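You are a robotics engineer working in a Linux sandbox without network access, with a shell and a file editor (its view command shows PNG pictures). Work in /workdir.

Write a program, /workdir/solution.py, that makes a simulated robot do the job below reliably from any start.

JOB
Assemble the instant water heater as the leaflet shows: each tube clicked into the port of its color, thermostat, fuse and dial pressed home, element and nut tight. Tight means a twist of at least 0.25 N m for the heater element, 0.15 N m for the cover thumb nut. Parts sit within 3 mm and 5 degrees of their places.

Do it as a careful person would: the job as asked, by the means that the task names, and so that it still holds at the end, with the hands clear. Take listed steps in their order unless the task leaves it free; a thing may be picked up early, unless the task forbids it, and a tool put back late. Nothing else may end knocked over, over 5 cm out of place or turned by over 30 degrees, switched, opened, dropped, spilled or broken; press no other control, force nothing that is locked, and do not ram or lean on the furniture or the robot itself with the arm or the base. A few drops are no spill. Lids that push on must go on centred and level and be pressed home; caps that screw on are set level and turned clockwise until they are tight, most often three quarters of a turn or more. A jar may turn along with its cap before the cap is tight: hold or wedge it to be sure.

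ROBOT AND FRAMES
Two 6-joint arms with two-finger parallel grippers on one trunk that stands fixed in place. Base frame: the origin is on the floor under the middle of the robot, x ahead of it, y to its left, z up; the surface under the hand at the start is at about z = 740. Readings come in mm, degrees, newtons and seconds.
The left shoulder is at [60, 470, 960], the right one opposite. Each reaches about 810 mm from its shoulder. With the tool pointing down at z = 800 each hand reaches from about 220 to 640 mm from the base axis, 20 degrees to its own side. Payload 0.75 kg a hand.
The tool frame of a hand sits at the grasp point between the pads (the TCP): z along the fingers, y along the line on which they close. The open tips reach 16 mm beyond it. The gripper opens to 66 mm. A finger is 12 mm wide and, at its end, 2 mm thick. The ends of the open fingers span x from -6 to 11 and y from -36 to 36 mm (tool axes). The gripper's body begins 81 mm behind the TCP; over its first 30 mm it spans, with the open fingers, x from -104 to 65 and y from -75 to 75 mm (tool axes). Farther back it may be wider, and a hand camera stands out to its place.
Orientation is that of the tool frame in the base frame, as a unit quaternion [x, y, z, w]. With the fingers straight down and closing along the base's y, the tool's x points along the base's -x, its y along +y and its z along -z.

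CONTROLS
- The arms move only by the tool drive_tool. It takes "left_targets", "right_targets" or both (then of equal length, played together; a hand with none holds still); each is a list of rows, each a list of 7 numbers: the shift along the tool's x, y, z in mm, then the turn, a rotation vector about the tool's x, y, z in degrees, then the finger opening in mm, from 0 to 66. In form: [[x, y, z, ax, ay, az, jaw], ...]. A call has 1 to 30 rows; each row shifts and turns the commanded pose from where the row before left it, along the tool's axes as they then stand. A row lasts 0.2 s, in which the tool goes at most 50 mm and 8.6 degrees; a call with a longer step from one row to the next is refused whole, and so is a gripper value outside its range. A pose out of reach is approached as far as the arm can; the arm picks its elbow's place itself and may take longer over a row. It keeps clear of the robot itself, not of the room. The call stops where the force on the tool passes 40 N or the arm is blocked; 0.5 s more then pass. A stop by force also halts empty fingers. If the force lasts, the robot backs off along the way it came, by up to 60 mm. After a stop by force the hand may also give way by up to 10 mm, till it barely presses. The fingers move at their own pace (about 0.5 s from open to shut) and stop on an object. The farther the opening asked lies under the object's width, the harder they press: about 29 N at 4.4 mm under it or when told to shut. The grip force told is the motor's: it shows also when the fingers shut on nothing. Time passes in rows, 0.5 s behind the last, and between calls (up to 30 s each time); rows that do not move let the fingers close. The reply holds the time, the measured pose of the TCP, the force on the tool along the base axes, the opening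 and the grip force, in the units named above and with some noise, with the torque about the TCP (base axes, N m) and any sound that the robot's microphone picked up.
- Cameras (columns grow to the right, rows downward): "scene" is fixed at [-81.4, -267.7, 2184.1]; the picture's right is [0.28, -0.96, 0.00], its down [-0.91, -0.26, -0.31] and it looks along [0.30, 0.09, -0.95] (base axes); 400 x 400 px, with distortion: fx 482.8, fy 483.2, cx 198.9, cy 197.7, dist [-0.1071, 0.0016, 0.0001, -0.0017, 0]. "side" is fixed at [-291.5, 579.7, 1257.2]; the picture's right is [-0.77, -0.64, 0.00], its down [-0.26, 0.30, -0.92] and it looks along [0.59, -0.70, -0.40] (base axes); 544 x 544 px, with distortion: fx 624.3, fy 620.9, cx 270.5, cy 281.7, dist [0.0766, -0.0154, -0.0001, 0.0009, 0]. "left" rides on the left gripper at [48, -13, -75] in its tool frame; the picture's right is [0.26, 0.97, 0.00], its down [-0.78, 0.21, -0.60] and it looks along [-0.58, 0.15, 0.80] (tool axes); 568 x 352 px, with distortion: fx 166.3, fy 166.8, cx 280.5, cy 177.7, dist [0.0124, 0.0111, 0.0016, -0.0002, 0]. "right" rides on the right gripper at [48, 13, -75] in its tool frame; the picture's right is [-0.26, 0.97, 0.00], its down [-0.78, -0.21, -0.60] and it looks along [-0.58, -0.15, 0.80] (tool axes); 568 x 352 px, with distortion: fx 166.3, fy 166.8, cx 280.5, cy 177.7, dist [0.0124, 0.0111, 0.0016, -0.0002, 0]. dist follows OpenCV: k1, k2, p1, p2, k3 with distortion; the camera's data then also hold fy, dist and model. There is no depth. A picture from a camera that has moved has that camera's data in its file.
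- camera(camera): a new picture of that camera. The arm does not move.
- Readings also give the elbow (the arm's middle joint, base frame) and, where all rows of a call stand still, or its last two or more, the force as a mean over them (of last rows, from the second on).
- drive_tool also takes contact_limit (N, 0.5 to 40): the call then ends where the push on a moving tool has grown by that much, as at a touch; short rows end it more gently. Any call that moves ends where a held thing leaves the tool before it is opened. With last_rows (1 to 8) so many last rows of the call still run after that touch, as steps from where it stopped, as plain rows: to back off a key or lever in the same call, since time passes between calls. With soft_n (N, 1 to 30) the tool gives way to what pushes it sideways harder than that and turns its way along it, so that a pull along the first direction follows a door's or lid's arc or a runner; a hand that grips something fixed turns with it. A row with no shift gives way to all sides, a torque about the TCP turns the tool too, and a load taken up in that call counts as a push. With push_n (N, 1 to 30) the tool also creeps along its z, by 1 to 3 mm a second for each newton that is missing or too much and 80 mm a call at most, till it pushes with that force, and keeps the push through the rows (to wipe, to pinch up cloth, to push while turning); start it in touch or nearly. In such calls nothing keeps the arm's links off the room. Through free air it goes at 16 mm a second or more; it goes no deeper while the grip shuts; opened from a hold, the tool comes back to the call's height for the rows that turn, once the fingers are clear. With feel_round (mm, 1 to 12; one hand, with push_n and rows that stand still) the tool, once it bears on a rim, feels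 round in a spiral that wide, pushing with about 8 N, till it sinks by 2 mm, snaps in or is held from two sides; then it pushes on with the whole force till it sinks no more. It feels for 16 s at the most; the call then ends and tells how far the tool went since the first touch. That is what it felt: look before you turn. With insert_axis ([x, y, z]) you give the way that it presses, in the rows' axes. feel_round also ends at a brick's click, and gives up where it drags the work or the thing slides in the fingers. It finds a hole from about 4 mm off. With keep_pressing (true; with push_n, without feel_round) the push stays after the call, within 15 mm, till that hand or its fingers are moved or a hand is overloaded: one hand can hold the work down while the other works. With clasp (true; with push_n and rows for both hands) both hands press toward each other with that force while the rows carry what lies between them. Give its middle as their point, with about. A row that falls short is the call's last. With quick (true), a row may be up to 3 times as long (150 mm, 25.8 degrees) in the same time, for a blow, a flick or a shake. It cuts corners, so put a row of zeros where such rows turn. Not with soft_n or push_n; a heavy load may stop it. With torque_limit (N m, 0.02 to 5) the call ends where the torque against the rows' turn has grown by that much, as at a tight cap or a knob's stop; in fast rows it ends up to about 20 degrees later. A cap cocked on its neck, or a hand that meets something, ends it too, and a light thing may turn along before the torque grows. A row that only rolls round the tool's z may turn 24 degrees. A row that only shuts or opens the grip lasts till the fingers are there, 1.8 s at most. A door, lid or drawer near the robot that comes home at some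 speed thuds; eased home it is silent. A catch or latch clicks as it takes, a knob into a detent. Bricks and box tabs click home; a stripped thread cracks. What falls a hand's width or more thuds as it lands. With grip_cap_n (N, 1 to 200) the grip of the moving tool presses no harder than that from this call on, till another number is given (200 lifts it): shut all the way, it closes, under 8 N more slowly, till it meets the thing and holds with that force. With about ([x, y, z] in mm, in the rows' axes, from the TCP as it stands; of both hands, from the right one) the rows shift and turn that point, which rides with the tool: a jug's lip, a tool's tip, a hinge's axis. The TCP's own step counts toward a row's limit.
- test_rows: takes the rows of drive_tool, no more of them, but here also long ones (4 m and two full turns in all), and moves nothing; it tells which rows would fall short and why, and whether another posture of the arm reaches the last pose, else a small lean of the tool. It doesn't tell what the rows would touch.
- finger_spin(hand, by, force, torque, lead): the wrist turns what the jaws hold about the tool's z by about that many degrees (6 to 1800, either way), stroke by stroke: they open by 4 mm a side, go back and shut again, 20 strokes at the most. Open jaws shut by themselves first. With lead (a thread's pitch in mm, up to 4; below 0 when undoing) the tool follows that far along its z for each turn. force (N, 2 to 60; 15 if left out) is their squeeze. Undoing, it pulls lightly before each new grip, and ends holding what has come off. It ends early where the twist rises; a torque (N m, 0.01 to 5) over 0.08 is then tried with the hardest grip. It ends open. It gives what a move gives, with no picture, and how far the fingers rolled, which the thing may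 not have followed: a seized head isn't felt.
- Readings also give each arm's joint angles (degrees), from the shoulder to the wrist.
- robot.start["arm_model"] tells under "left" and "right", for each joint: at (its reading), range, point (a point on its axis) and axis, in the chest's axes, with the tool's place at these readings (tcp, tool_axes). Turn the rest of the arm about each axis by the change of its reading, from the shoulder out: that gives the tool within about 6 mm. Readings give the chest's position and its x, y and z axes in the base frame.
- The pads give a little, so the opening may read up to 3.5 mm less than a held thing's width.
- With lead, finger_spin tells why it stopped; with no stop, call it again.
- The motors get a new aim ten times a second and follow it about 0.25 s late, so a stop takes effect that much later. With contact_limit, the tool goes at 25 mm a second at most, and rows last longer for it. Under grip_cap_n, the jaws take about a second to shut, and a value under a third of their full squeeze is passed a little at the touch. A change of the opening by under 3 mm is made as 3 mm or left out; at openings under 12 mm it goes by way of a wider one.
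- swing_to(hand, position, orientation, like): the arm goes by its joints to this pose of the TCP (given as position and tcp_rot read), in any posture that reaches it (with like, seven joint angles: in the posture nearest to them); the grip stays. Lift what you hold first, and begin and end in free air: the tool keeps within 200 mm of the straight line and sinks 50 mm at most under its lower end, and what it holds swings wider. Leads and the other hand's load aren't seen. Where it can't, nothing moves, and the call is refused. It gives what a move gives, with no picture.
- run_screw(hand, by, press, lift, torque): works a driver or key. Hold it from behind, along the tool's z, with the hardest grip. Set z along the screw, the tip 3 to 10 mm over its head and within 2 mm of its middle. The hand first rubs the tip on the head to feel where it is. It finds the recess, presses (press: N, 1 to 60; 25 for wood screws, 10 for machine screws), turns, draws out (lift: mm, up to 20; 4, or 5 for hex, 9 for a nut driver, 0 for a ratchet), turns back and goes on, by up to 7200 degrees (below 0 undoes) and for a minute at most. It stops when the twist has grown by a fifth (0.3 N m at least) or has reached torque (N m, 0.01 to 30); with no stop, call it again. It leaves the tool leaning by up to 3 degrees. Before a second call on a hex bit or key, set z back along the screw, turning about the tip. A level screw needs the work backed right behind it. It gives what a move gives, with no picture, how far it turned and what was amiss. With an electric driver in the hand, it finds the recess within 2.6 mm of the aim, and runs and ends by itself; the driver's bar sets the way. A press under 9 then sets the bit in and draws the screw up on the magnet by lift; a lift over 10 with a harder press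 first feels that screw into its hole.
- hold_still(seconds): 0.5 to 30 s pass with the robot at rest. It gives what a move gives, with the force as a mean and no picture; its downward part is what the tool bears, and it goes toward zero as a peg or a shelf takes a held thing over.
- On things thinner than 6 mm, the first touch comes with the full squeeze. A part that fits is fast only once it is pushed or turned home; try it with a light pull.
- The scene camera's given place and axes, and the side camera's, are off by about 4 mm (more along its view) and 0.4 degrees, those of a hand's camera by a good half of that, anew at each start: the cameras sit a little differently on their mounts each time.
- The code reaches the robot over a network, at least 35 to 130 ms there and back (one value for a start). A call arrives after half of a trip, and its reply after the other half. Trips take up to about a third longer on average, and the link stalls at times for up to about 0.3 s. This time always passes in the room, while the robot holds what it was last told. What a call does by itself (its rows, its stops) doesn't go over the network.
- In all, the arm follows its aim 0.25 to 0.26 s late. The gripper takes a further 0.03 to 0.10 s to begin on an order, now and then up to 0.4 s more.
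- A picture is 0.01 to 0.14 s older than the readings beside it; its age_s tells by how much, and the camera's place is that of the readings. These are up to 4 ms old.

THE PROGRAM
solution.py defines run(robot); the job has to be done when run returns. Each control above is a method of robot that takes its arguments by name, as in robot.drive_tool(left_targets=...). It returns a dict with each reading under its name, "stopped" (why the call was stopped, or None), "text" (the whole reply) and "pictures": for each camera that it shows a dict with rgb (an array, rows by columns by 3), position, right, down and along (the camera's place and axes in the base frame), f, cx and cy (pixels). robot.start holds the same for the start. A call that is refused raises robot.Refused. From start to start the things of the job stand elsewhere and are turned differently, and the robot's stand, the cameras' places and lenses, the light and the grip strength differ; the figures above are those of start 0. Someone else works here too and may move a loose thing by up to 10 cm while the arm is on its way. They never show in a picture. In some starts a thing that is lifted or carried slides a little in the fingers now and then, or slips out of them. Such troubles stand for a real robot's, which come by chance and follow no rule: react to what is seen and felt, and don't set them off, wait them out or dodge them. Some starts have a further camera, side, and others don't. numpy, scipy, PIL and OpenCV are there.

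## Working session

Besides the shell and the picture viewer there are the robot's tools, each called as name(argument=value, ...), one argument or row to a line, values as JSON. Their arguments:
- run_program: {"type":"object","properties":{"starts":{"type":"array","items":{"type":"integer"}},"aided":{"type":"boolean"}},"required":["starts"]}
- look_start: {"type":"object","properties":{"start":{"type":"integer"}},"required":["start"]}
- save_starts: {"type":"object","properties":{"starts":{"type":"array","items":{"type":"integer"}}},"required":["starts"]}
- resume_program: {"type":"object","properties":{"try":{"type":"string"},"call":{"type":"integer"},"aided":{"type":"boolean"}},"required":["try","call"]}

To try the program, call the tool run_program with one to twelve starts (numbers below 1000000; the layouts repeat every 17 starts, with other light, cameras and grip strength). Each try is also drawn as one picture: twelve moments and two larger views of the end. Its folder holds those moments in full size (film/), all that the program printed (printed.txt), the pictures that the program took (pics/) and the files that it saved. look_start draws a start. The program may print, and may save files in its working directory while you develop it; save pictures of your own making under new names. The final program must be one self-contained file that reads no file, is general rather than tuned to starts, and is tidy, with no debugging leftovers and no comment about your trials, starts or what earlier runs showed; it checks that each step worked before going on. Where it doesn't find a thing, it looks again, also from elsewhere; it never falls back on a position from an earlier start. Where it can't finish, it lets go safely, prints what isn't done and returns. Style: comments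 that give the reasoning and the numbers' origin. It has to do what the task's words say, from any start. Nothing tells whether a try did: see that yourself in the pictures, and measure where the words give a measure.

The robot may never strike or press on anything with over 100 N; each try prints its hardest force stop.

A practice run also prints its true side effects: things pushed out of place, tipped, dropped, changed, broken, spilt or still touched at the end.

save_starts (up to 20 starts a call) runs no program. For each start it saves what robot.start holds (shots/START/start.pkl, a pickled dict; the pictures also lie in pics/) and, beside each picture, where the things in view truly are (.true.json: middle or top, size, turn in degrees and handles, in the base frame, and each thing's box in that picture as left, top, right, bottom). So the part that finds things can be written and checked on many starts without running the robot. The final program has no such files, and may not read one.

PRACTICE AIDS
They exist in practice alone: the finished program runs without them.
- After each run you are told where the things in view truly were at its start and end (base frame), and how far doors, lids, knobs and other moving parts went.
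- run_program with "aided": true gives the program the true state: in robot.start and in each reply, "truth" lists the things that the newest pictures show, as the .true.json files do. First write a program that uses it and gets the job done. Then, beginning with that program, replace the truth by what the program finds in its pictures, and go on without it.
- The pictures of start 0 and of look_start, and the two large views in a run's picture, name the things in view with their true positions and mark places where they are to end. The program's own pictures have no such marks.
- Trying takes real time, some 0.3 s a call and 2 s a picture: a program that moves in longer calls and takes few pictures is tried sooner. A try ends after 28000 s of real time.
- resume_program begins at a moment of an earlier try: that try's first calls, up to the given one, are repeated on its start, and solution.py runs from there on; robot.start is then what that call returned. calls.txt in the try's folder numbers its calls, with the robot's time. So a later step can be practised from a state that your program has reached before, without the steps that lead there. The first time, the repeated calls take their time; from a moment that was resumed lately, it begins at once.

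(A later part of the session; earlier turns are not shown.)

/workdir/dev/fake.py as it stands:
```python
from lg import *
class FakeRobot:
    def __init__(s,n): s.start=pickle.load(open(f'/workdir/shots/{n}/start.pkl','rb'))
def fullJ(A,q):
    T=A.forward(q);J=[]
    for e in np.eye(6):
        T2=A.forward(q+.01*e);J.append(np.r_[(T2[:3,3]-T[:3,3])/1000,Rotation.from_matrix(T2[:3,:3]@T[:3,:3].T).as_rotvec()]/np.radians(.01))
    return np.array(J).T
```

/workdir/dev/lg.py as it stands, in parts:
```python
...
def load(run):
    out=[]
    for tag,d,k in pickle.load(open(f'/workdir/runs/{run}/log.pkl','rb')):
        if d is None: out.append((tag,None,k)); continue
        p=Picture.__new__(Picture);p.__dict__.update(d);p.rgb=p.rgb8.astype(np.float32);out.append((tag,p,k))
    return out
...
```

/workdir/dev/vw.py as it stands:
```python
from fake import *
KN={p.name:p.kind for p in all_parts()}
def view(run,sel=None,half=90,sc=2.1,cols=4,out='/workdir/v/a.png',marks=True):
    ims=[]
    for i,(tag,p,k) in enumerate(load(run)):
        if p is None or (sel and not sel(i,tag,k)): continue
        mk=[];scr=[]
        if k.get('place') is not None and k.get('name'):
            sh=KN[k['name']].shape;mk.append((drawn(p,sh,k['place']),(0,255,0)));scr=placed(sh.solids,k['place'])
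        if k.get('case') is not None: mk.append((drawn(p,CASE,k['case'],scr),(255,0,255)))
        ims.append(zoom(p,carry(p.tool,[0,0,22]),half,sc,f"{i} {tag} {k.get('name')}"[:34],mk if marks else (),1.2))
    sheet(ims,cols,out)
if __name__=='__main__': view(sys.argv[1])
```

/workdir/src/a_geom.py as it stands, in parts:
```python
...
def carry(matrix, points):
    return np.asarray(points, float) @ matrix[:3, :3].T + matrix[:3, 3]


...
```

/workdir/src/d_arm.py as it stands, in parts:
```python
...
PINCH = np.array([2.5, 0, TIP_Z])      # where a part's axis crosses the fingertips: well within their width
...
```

run_program(
  starts=[12,8],
  aided=true,
)

```text
start 12: the program ran to its end; ended at 406 s after 242 calls; force stops 0; side effects: none; picture: runs/013_start12/film.png
truly, at the start (base frame, mm): instant heater case middle [369.0, -122.0, 839.0], turned -114.0 degrees; heater gasket middle [345.0, 223.0, 748.0], turned -89.0 degrees; port collet middle [401.0, -320.0, 751.0], turned -86.0 degrees; port collet middle [406.0, -390.0, 751.0], turned -86.0 degrees; port collet middle [411.0, -460.0, 751.0], turned -86.0 degrees; wiring cover middle [535.0, 155.0, 768.0], turned -89.0 degrees; heater element middle [351.0, 83.0, 790.0], turned -89.0 degrees; thermostat middle [350.0, 153.0, 766.0], turned -89.0 degrees; thermal fuse middle [420.0, 224.0, 752.0], turned -89.0 degrees; cover thumb nut middle [323.0, -346.0, 750.0], turned -86.0 degrees; thermostat dial middle [330.0, -445.0, 751.0], turned -86.0 degrees; blue inlet tube middle [501.0, -313.0, 794.0], turned -86.0 degrees; white vent tube middle [506.0, -383.0, 794.0], turned -86.0 degrees; red outlet tube middle [511.0, -452.0, 794.0], turned -86.0 degrees;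 tube tray middle [426.0, -388.0, 757.0], turned -86.0 degrees; heater tray middle [450.0, 154.0, 778.0], turned -89.0 degrees
truly, at the end (base frame, mm): instant heater case middle [369.0, -122.0, 839.0], turned -114.0 degrees; heater gasket middle [345.0, 223.0, 748.0], turned -89.0 degrees; port collet middle [390.0, -192.0, 892.0], turned 37.0 degrees; port collet middle [407.0, -390.0, 751.0], turned -86.0 degrees; port collet middle [411.0, -460.0, 751.0], turned -86.0 degrees; wiring cover middle [535.0, 155.0, 768.0], turned -89.0 degrees; heater element middle [351.0, 83.0, 790.0], turned -89.0 degrees; thermostat middle [350.0, 153.0, 766.0], turned -89.0 degrees; thermal fuse middle [420.0, 224.0, 752.0], turned -89.0 degrees; cover thumb nut middle [323.0, -346.0, 750.0], turned -86.0 degrees; thermostat dial middle [330.0, -446.0, 751.0], turned -86.0 degrees; blue inlet tube middle [430.0, -99.0, 941.0], turned -59.0 degrees; white vent tube middle [362.0, -154.0, 892.0], turned -80.0 degrees; red outlet tube middle [390.0, -192.0, 929.0], turned -48.0 degrees; tube tray middle [426.0, -388.0, 757.0], turned -86.0 degrees; heater tray middle [450.0, 154.0, 778.0], turned -89.0 degrees
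offsets [-0.   -0.17 -0.16  2.84 -0.45 -0.33] [ 0.    0.   -0.01] [-0.65 -1.3  -4.16 -0.31  0.1   0.22] [ 364.78 -115.29  879.03] -113.6
offsets [ 1.68 -0.14  0.35 -3.45 -0.05  0.39] [-11.21   3.39  -1.77] [ 0.15  1.18 -1.75 -0.54 -0.03  0.35] [ 364.78 -115.3   879.03] -113.6
collet for the blue port 2.4 0 -72 46
TROUBLE the fingers shut to 0 mm on the collet for the blue port
collet for the white port 2.7 0 104 44
TROUBLE the fingers shut to 0 mm on the collet for the white port
collet for the red port 3.4 0 -95 41
  touch [-0.1  1.2 10.1] [ 0.1 -0.3] Fz 9.1
  circle2.5 [ 1.1 -1.   5.3] [-0.4 -1.1] Fz -0.1
  seen [ 2.  -1.5  6.8] [0.5 0.8] Fz -0.1
  push8 [ 1.8 -1.   5.6] [0.7 1.4] Fz 16.3
  push16 [ 1.7 -0.8  5.6] [0.8 1.7] Fz 25.9
  push24 [ 1.7 -0.7  2.4] [1. 2.] Fz 26.9
  push30 [ 1.4 -0.6  0.5] [1.1 2.2] Fz 35.4
  seen [ 1.6 -1.3  0. ] [0.8 1.5] Fz 35.4
blue tube 0.7 0 21 46
  touch [ 7.7 -1.8 13.1] [-0.1 -0.9] Fz -3.6
  seen [ 9.8 -2.3 12.7] [-0.7 -2.4] Fz -3.6
  push1 [ 9.1 -2.4 12.6] [-0.5 -1.9] Fz 10.0
  push2 [ 8.1 -2.  12.6] [-0.3 -1.3] Fz 12.6
  push4 [ 7.3 -1.6 12.6] [-0.1 -0.5] Fz 14.5
  push8 [ 6.8 -1.2 12.6] [0.2 0.1] Fz 19.1
  push14 [ 5.3 -0.4 12.4] [0.5 0.9] Fz 26.0
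  push20 [ 5.1 -0.3  8.4] [0.6 1. ] Fz 29.3
  seen [3.4 1.3 9.8] [1.4 2.3] Fz 29.3
white tube 0.7 0 12 44
  touch [-0.8  2.9 16.3] [-0.1 -0.3] Fz -2.2
  seen [-0.6  3.3 16.1] [-0.1 -0.4] Fz -2.2
  push1 [-2.9  4.3 14.1] [ 0.  -0.2] Fz 3.3
  push2 [-4.   4.4 13.3] [0.1 0.1] Fz 6.9
  push4 [-4.9  4.7 13.3] [0.2 0.5] Fz 9.1
  push8 [-6.1  5.3 13.2] [0.5 1.1] Fz 19.2
  push14 [-7.2  5.4 13.2] [0.6 1.5] Fz 23.7
  push20 [-7.3  5.  10.1] [0.7 1.8] Fz 29.0
  seen [-5.2  5.2 10.1] [1.1 0.7] Fz 29.0
red tube 0.7 0 3 41
  touch [-2.1  1.1 20.3] [0.1 0.3] Fz 3.1
  circle2.5 [ 0.3  0.3 15.9] [-0.4 -0.6] Fz 0.4
  seen [ 0.8  0.1 15.7] [-0.4 -0.8] Fz 0.4
  push1 [-0.5  0.2 11.8] [-0.3 -0.5] Fz 3.4
  push2 [-1.2  0.6  7.9] [-0.2 -0.1] Fz 4.2
  push4 [-1.2  0.4  1.2] [-0.2 -0.1] Fz 7.0
  push8 [-1.5  0.6  1. ] [-0.2  0. ] Fz 15.1
   ! 392 heard: snap
  push14 [-1.7  0.6  0.1] [-0.1  0.2] Fz 18.1
  push20 [-1.6  0.8 -0.1] [-0.1  0.3] Fz 27.6
  seen [ 0.   0.3 -0. ] [-0.4 -0.9] Fz 27.6

start 8: the program ran to its end; ended at 378 s after 218 calls; force stops 1, the hardest at 40 N; side effects: none; picture: runs/013_start8/film.png
truly, at the start (base frame, mm): instant heater case middle [363.0, -63.0, 839.0], turned -165.0 degrees; heater gasket middle [302.0, 263.0, 748.0], turned -89.0 degrees; port collet middle [365.0, -251.0, 751.0], turned -99.0 degrees; port collet middle [355.0, -320.0, 751.0], turned -99.0 degrees; port collet middle [344.0, -389.0, 751.0], turned -99.0 degrees; wiring cover middle [493.0, 197.0, 768.0], turned -89.0 degrees; heater element middle [309.0, 124.0, 790.0], turned -89.0 degrees; thermostat middle [308.0, 194.0, 766.0], turned -89.0 degrees; thermal fuse middle [377.0, 265.0, 752.0], turned -89.0 degrees; cover thumb nut middle [283.0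, -258.0, 750.0], turned -99.0 degrees; thermostat dial middle [268.0, -357.0, 751.0], turned -99.0 degrees; blue inlet tube middle [464.0, -266.0, 794.0], turned -99.0 degrees; white vent tube middle [453.0, -335.0, 794.0], turned -99.0 degrees; red outlet tube middle [443.0, -404.0, 794.0], turned -99.0 degrees; heater tray middle [408.0, 195.0, 778.0], turned -89.0 degrees; tube tray middle [374.0, -323.0, 757.0], turned -99.0 degrees
truly, at the end (base frame, mm): instant heater case middle [363.0, -63.0, 839.0], turned -165.0 degrees; heater gasket middle [302.0, 263.0, 748.0], turned -89.0 degrees; port collet middle [366.0, -251.0, 751.0], turned -96.0 degrees; port collet middle [355.0, -320.0, 751.0], turned -100.0 degrees; port collet middle [434.0, -92.0, 898.0], turned -134.0 degrees; wiring cover middle [493.0, 197.0, 768.0], turned -89.0 degrees; heater element middle [309.0, 124.0, 790.0], turned -89.0 degrees; thermostat middle [308.0, 194.0, 766.0], turned -89.0 degrees; thermal fuse middle [377.0, 265.0, 752.0], turned -89.0 degrees; cover thumb nut middle [283.0, -259.0, 750.0], turned -99.0 degrees; thermostat dial middle [268.0, -358.0, 751.0], turned -99.0 degrees; blue inlet tube middle [465.0, -266.0, 794.0], turned -99.0 degrees; white vent tube middle [454.0, -335.0, 794.0], turned -99.0 degrees; red outlet tube middle [444.0, -404.0, 794.0], turned -98.0 degrees; tube tray middle [375.0, -323.0, 757.0], turned -98.0 degrees; heater tray middle [408.0, 195.0, 778.0], turned -89.0 degrees
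offsets [ 0.   -0.08  0.33 -2.73  2.12  2.6 ] [ 0.01  0.01 -0.05] [-0.93 -1.33  4.54 -0.11  0.01  0.01] [361.68 -70.37 878.37] -166.0
offsets [-0.49  0.23 -0.79 -0.93  0.29  2.51] [ 3.17 -4.98  0.02] [ 1.16  0.67 -1.85 -0.23  0.06  0.41] [361.68 -70.37 878.37] -166.0
collet for the blue port 2.5 0 90 45
   ! 98 the right upper arm leant on something, up to 15 N
   ! 103 the right upper arm leant on something, up to 20 N
  touch [-0.1 -0.7 12. ] [ 0.  -0.4] Fz 7.2
  circle2.5 [ 0.2 -0.8  8. ] [ 0.1 -1.1] Fz 2.9
  circle4.0 [-0.  -0.3  7.9] [ 0.1 -1. ] Fz 3.3
  circle5.5 [-0.1 -0.3  7.6] [ 0.2 -0.9] Fz 3.9
  seen [0.6 0.6 7.5] [ 0.9 -1.7] Fz 3.9
  touch [-3.3 -1.4 12.6] [-0.3  0.6] Fz 6.1
  push8 [-3.6 -1.7 12.2] [-0.6  0.9] Fz 18.1
  push16 [-4.  -1.7 10.7] [-0.6  1. ] Fz 26.1
  push24 [-4.5 -2.6  6.1] [-0.8  1.2] Fz 30.0
   ! 173 stopped in row 6 (right hand): the force on the tool passed its limit at 40 N (the readings are from after the stop); the commanded pose is now the measured one
TROUBLE stopped in row 6 (right hand): the force on the tool passed its limit at 40 N (the readings are from after the stop); the commanded pose is now the measured one
collet for the white port 2.1 0 86 48
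TROUBLE the fingers shut to 0 mm on the collet for the white port
collet for the red port 3.1 3 -10 53
TROUBLE the fingers shut to 0 mm on the collet for the red port
blue tube 0.8 0 26 45
TROUBLE the fingers shut to 0 mm on the blue tube
white tube 0.8 0 18 48
TROUBLE the fingers shut to 0 mm on the white tube
red tube 0.8 0 9 53
TROUBLE the fingers shut to 0 mm on the red tube
```

```bash
cd /workdir/dev && cat > lq.py <<'E'
from fake import *
import sys
L=load(sys.argv[1]);t0,t1=float(sys.argv[2]),float(sys.argv[3]);t=0
for i,(tag,p,k) in enumerate(L):
    if p is None: t=k['t']
    if not t0<=t<=t1: continue
    if p is not None: print(i,'PIC',tag,k.get('name'));continue
    print(i,'%.0f'%t,k['side'][0],tag[:6].ljust(6),k['q'].round(1),'a-q',(k['aim']-k['q']).round(1),carry(k['tool'],PINCH).round(1),'%.0f'%k['open'],'Fz%.0f'%k['F'][2],k['text'][:40])
E
python3 lq.py 013_start8 85 125;python3 lq.py 013_start8 170 205; python3 vw.py 013_start12
```

```text
26 86 r follow [ 15.7  11.2 134.5   2.5  26.8 -77. ] a-q [-0.2 -0.4 -0.6  0.4  0.5 -0.4] [ 352.4 -390.7  779.3] 38 Fz4 
27 88 r dip    [ 15.6  13.9 134.3   2.7  26.7 -77.3] a-q [-0.  -0.4 -0.5 -0.3  0.3  0.2] [ 345.5 -392.8  765.6] 38 Fz3 
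28 90 r nudge  [ 15.6  14.2 134.2   1.9  27.6 -76.3] a-q [-0.  -0.7 -0.5 -0.3  0.2  0.4] [ 343.2 -394.9  764.7] 38 Fz3 
29 91 r dip    [ 15.6  15.8 134.1   2.   27.4 -76.5] a-q [ 0.  -0.6 -0.3 -0.1  0.3  0.2] [ 339.2 -395.9  756.8] 38 Fz4 
30 92 r dip    [ 15.6  16.2 134.2   2.1  27.  -76.6] a-q [ 0.  -0.6 -0.5 -0.1  0.5  0. ] [ 338.1 -396.   754.2] 38 Fz4 
31 93 r grip   [ 15.6  16.3 134.    2.1  27.5 -76.6] a-q [ 0.  -0.6 -0.3 -0.1 -0.   0.1] [ 337.5 -396.1  754.3] 19 Fz3 
32 95 r follow [ 15.6  13.8 133.5   2.2  30.7 -76.6] a-q [-0.  -1.7 -0.5 -0.   0.4 -0.1] [ 338.2 -395.8  768.1] 19 Fz-6 
33 98 r follow [ 15.4 -24.7 133.1   2.6  30.6 -77.3] a-q [ 0.3 -2.3 -0.6 -0.4  0.2  0.7] [ 395.  -380.7  992. ] 19 Fz-5 the right upper arm leant on something, 
34 103 r follow [60.7 30.2 47.8  2.9 99.7 -2.9] a-q [ 0.4  0.1 -2.2  0.1  1.   0.5] [ 300.4  -39.5 1035. ] 19 Fz-6 the right upper arm leant on something, 
35 104 r follow [60.7 30.2 47.7  2.9 99.7 -2.9] a-q [ 0.1  0.1 -2.2 -0.1  1.   0.4] [ 300.5  -39.5 1035. ] 19 Fz-4 
36 109 l follow [-64.4 -12.5 119.1  -0.2  11.3  -1.6] a-q [-0.4 -1.1 -0.2  2.  -0.3 -1.9] [ 262.5   36.5 1080.5] 66 Fz1 
37 110 l follow [-64.5 -12.5 119.1   1.3  11.6  -3.1] a-q [-0.  -0.5 -0.2  0.4 -0.4 -0.4] [ 263.1   37.3 1079.5] 66 Fz3 
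38 112 l follow [-64.4  -1.1 108.8   0.7  10.4  -2.5] a-q [-0.  -0.1 -1.4  0.9 -0.2 -0.7] [ 288.2  -16.2 1069.1] 66 Fz-2 
39 PIC side collet for the blue port
40 114 l follow [-64.4 -12.5 118.9   1.4  12.   -3. ] a-q [-0.2 -1.1  0.   0.2 -0.6 -0.1] [ 263.6   37.4 1080.3] 66 Fz0 
41 119 l follow [-14.  -10.7 113.8   0.7  77.2  -1.7] a-q [ 0.2 -0.3 -0.9  0.1  0.1 -0.3] [348.1 390.3 985.1] 66 Fz-4 
42 120 l follow [-14.  -10.7 113.7   0.7  77.2  -1.7] a-q [-0.3 -0.7 -0.1  0.3 -0.2 -0.8] [348.3 390.3 985.2] 66 Fz1 
43 123 r follow [44.7 28.7 62.8  2.8 78.9 -2.8] a-q [-0.  -1.9 -0.1 -0.  -0.4  0.5] [ 429.7 -103.2  971.1] 19 Fz-0 
44 124 r follow [45.  34.5 63.4  2.8 77.7 -2.6] a-q [ 0.3 -0.3 -0.9  0.1  0.7  0.2] [ 428.  -101.7  915.5] 19 Fz2 
45 PIC hover collet for the blue port
74 171 r ease   [44.9 37.  63.   2.7 76.3 -3. ] a-q [-0.   2.6  1.5 -0.1  0.1  0. ] [432.  -99.2 894.2] 18 Fz30 
75 173 r ease   [44.9 37.2 63.3  2.5 76.1 -2.9] a-q [0. 0. 0. 0. 0. 0.] [431.8 -99.9 891.3] 18 Fz0 stopped in row 6 (right hand): the force
76 174 r grip   [44.9 37.2 63.2  2.4 76.2 -2.9] a-q [ 0.  -0.   0.1  0.1 -0.1  0. ] [ 432.2 -100.2  891.4] 50 Fz-1 
77 176 r follow [44.9 35.5 58.4  2.6 81.4 -3. ] a-q [ 0.  -1.3 -0.4 -0.1  0.1  0. ] [434.4 -97.6 932.7] 50 Fz-5 
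78 178 r follow [44.9 31.5 58.   2.6 81.4 -2.8] a-q [-0.  -1.1 -0.4 -0.   0.1 -0.1] [435.6 -95.8 971.3] 38 Fz-2 
79 182 r follow [ 26.4 -15.8 125.6   4.1  31.1 -63.1] a-q [-0.  -0.5  0.2 -1.3 -0.1  0.7] [ 404.5 -298.3  988.1] 38 Fz0 
80 185 r follow [ 26.7  14.9 126.    3.8  31.  -63. ] a-q [ 0.2  0.4  0.2 -1.2  0.2  1.1] [ 366.3 -316.1  786. ] 38 Fz2 
81 187 r follow [ 26.7  14.5 126.    4.   31.2 -63.5] a-q [-0.1 -0.7  0.2 -1.4 -0.   1.5] [ 367.  -315.3  788.8] 38 Fz-5 
82 188 r nudge  [ 26.7  14.3 125.5   4.1  31.5 -63.6] a-q [-0.  -0.5 -0.1 -1.5  0.2  1.5] [ 369.  -313.7  791.2] 38 Fz-5 
83 190 r nudge  [ 26.7  14.3 125.    3.2  32.2 -62.8] a-q [ 0.  -0.5 -0.1 -0.7  0.2  0.9] [ 371.  -315.1  792.8] 38 Fz-3 
84 191 r nudge  [ 26.7  14.3 124.7   3.6  32.9 -63.1] a-q [-0.1 -0.5 -0.3 -1.   0.3  1. ] [ 370.4 -314.1  794. ] 38 Fz-4 
85 194 r dip    [ 26.7  18.1 124.3   4.6  32.6 -63.8] a-q [ 0.   0.5 -0.2 -0.9  0.4  0.7] [ 362.6 -315.9  772.4] 38 Fz4 
86 196 r dip    [ 26.7  19.7 123.8   5.8  32.6 -65. ] a-q [-0.   0.2  0.1 -1.3  0.2  1.2] [ 360.9 -313.5  764.8] 38 Fz4 
87 197 r follow [ 26.7  18.1 125.5   3.6  31.  -62.9] a-q [-0.2 -0.9  0.8 -1.   0.   0.9] [ 360.6 -319.4  768.6] 38 Fz-5 
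88 199 r follow [ 26.7  17.1 125.9   3.7  30.7 -63. ] a-q [-0.2 -0.7  0.4 -1.1  0.4  1. ] [ 361.4 -318.7  773.2] 38 Fz-5 
89 200 r follow [ 26.6  16.6 125.9   4.   31.1 -63.2] a-q [-0.1 -0.8  0.4 -1.4  0.2  1.1] [ 362.  -318.3  776.2] 38 Fz-5 
90 201 r nudge  [ 26.7  16.5 125.4   4.   31.8 -63.3] a-q [-0.1 -0.7 -0.1 -1.4  0.2  1.1] [ 362.8 -317.3  778.1] 38 Fz-5 
91 203 r nudge  [ 26.6  16.4 125.    3.5  32.5 -63.1] a-q [ 0.1 -0.6 -0.1 -1.   0.2  1. ] [ 364.6 -318.1  780.2] 38 Fz-5 
92 205 r nudge  [ 26.6  16.4 124.4   3.9  33.3 -63.4] a-q [-0.  -0.6  0.1 -1.3  0.1  1.1] [ 365.5 -316.2  782.1] 38 Fz-4 
```

View /workdir/v/a.png

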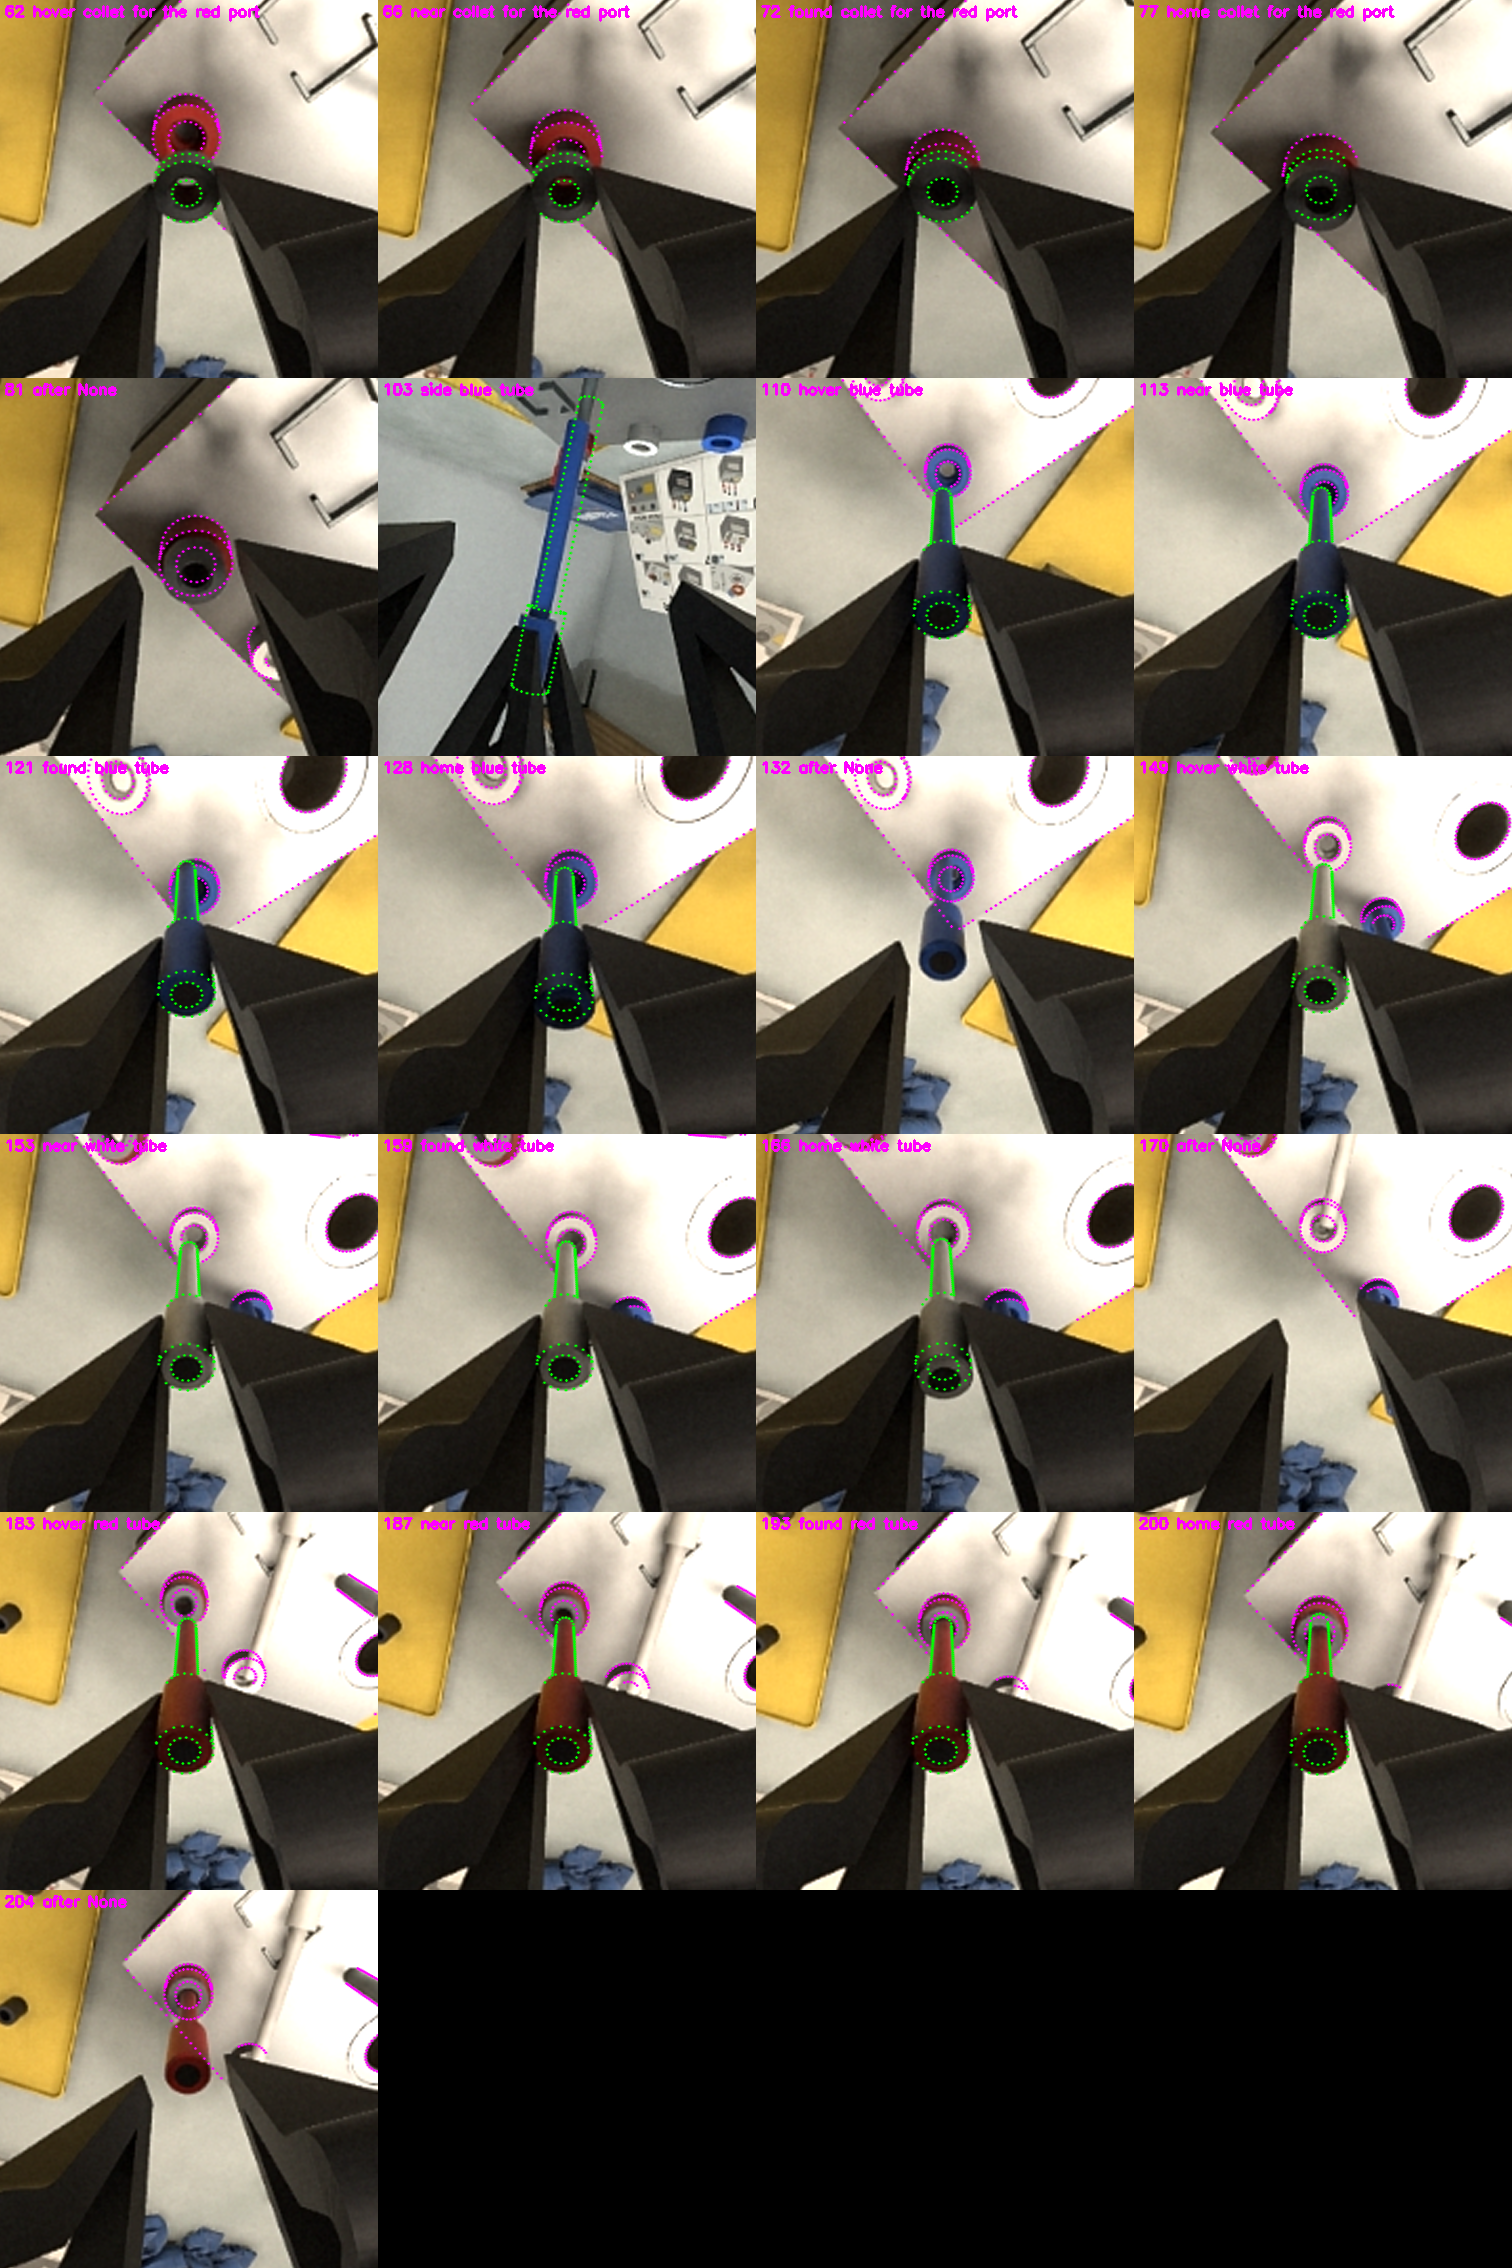

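```bash
cd /workdir/dev && python3 - <<'E'
from fake import *
L=load('013_start12')
for i,(tag,p,k) in enumerate(L):
    if 20<=i<=40 or 108<=i<=121:
        if p is not None: print(i,'PIC',tag,k.get('name'),None if k.get('place') is None else k['place'][:3,3],None if k.get('case') is None else k['case'][:3,3]);continue
        print(i,'%.0f'%k['t'],k['side'][0],tag[:6].ljust(6),k['q'].round(1),'a-q',(k['aim']-k['q']).round(1),carry(k['tool'],PINCH).round(1),carry(k['tool'],(2.5,0,92)).round(1) if i>100 else '','%.0f'%k['open'],'Fz%.0f'%k['F'][2],k['text'][:40])
E
```

```text
20 62 l follow [-61.1  42.1  37.4  -8.2  91.1  51.2] a-q [-0.2 -1.9  0.1 -0.4 -0.7 -0.2] [304.4 -40.8 985.9]  66 Fz-5 
21 65 l follow [-63.4  34.7  53.5   3.4  91.7   0.5] a-q [-0.2 -2.1 -0.   0.1 -0.2 -0.4] [293.4  19.  963.6]  66 Fz3 
22 66 l follow [-63.3  34.6  53.7   3.4  92.1   0.4] a-q [ 0.3 -1.5 -0.3 -0.  -0.6 -0.1] [292.6  21.2 963.6]  66 Fz-4 
23 71 l follow [-17.3  -7.1 109.1   3.7  77.9  -1.3] a-q [ 0.5 -1.4  0.1 -0.2 -0.1  0.2] [349.7 390.3 984.5]  66 Fz1 
24 72 l follow [-17.2  -7.2 109.3   3.7  77.8  -1.2] a-q [ 0.2 -1.3 -0.2 -0.3  0.1  0.6] [348.7 390.7 983.7]  66 Fz1 
25 78 r follow [  2.2  -9.8 120.2  -2.7  37.2  74.7] a-q [-0.2 -0.2  0.1 -0.1 -0.6  0.5] [ 465.9 -451.5  982.3]  38 Fz4 
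26 82 r follow [  2.2  18.8 121.1  -2.9  36.6  75.2] a-q [ 0.3  0.  -0.5  0.1 -0.1 -0.1] [ 421.4 -453.7  781.3]  38 Fz3 
27 83 r follow [  2.4  19.6 119.4  -3.   38.3  75.2] a-q [ 0.5 -0.  -1.   0.2  0.   0. ] [ 426.4 -452.4  782.8]  38 Fz4 
28 85 r dip    [  2.4  21.5 119.4  -3.   38.3  75.1] a-q [-0.   0.  -0.5  0.   0.2  0. ] [ 420.5 -452.6  770.5]  38 Fz4 
29 87 r nudge  [  2.3  21.9 119.2  -1.8  39.   73.7] a-q [ 0.1 -0.3 -0.4  0.  -0.5  0.4] [ 418.  -451.1  768.8]  38 Fz3 
30 88 r nudge  [  2.2  21.9 119.2  -1.5  38.8  73.5] a-q [ 0.  -0.3 -0.5  0.1 -0.2  0.2] [ 418.3 -450.6  768.8]  38 Fz2 
31 90 r nudge  [  2.3  21.9 119.2  -1.7  38.9  73.8] a-q [-0.  -0.3 -0.4  0.3 -0.4 -0.1] [ 418.3 -450.8  768.8]  38 Fz1 
32 91 r dip    [  2.2  22.5 119.2  -1.6  39.2  73.7] a-q [ 0.   0.1 -0.6 -0.1 -0.2  0.1] [ 414.5 -451.1  765. ]  38 Fz3 
33 93 r dip    [  2.   23.1 119.3  -1.5  39.4  73.4] a-q [ 0.2  0.1 -0.5 -0.1 -0.1  0.3] [ 411.7 -452.3  761. ]  38 Fz4 
34 94 r grip   [  2.   23.2 119.2  -1.6  39.5  73.4] a-q [ 0.2  0.1 -0.4 -0.  -0.2  0.3] [ 411.4 -452.4  760.7]  0 Fz3 
35 95 r grip   [  2.   23.3 119.2  -1.6  39.7  73.5] a-q [ 0.2 -0.1 -0.4  0.  -0.4  0.2] [ 410.2 -452.5  759.8]  50 Fz2 
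36 97 r follow [  1.9  18.7 118.4  -1.6  45.1  73.4] a-q [ 0.  -1.2 -0.7 -0.2 -0.   0.3] [ 411.3 -452.3  791.5]  50 Fz-6 
37 100 r follow [  2.1  -8.8 118.1  -1.6  45.5  73.4] a-q [-0.1 -1.5 -0.6  0.1 -0.3  0. ] [ 449.3 -450.3  974.1]  38 Fz-5 
38 110 r follow [ 14.3  -8.7 119.6  -3.   37.2 -89.3] a-q [ 0.7 -0.3 -0.3  0.  -0.2 -0.2] [ 458.  -371.7  978.8]  38 Fz2 
39 113 r follow [ 14.2  19.4 119.9  -2.4  37.  -89.9] a-q [ 0.7  0.  -0.6 -0.3  0.1  0.7] [ 417.7 -381.   782.1]  38 Fz3 
40 115 r follow [ 13.7  19.9 118.9  -2.8  38.1 -90.3] a-q [ 0.2 -0.2 -0.9 -0.1  0.3  0.5] [ 421.1 -384.1  782.6]  38 Fz2 
108 251 r follow [45.9 33.7 42.1 -2.8 98.3  0.4] a-q [-0.3 -0.3 -1.2 -0.1  0.2 -0.3] [ 427.4  -90.3 1038.1] [433.6 -83.9 962.6] 13 Fz-3 
109 252 r follow [45.9 38.5 42.3 -2.8 98.1  0.3] a-q [ 0.1 -0.1 -1.  -0.1  0.6 -0.1] [431.3 -87.3 991.9] [433.  -85.5 916. ] 13 Fz2 
110 PIC hover blue tube [434.76 -85.08 916.31] [ 364.53 -115.43  879.46]
111 254 r follow [45.9 39.  41.4 -2.3 99.5  0.3] a-q [ 0.3 -0.2 -1.6 -0.2  0.3  0.1] [428.4 -87.7 992.6] [428.8 -86.3 916.6] 13 Fz-5 
112 255 r dip    [45.9 40.2 42.1 -2.4 98.9  0.4] a-q [-0.  -0.1 -1.5  0.   0.7 -0.1] [428.7 -87.2 977.5] [427.8 -87.2 901.5] 13 Fz2 
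113 PIC near blue tube [429.5  -86.87 901.92] [ 364.95 -115.57  879.29]
114 257 r follow [46.1 40.6 41.5 -3.  99.3  0.5] a-q [ 0.2 -0.4 -1.6 -0.   0.3 -0. ] [429.3 -87.1 977.1] [428.9 -87.9 901.1] 13 Fz-4 
115 258 r nudge  [46.1 40.7 41.8 -2.8 99.   0.5] a-q [ 0.  -0.4 -1.1 -0.1  0.3 -0.1] [429.  -86.1 974.7] [428.4 -86.7 898.7] 13 Fz1 
116 260 r nudge  [46.2 40.9 42.3 -3.  98.6  0.3] a-q [-0.  -0.6 -1.3  0.1  0.4  0.1] [429.2 -86.6 970.2] [428.5 -87.7 894.2] 13 Fz-3 
117 261 r dip    [46.1 40.5 42.6 -3.  98.7  0.3] a-q [ 0.  -2.1 -1.1 -0.  -0.   0. ] [428.2 -87.6 971.6] [427.3 -88.8 895.6] 13 Fz-4 
118 262 r dip    [46.2 39.8 42.7 -3.  98.7  0.3] a-q [-0.  -1.9 -0.8  0.1  0.1  0. ] [427.9 -87.9 978.7] [427.8 -88.5 902.7] 13 Fz4 
119 264 r dip    [46.1 39.8 43.2 -3.  98.6  0.3] a-q [ 0.  -0.4 -1.3 -0.   0.2  0. ] [427.4 -88.8 976.1] [426.8 -89.6 900.1] 13 Fz2 
120 265 r dip    [46.1 40.6 43.9 -3.  98.3  0.4] a-q [ 0.  -0.3 -1.5 -0.   0.4 -0.1] [426.7 -89.5 964.8] [424.9 -91.5 888.9] 13 Fz-4 
121 PIC found blue tube [424.94 -92.31 888.65] [ 365.01 -115.57  879.05]
```

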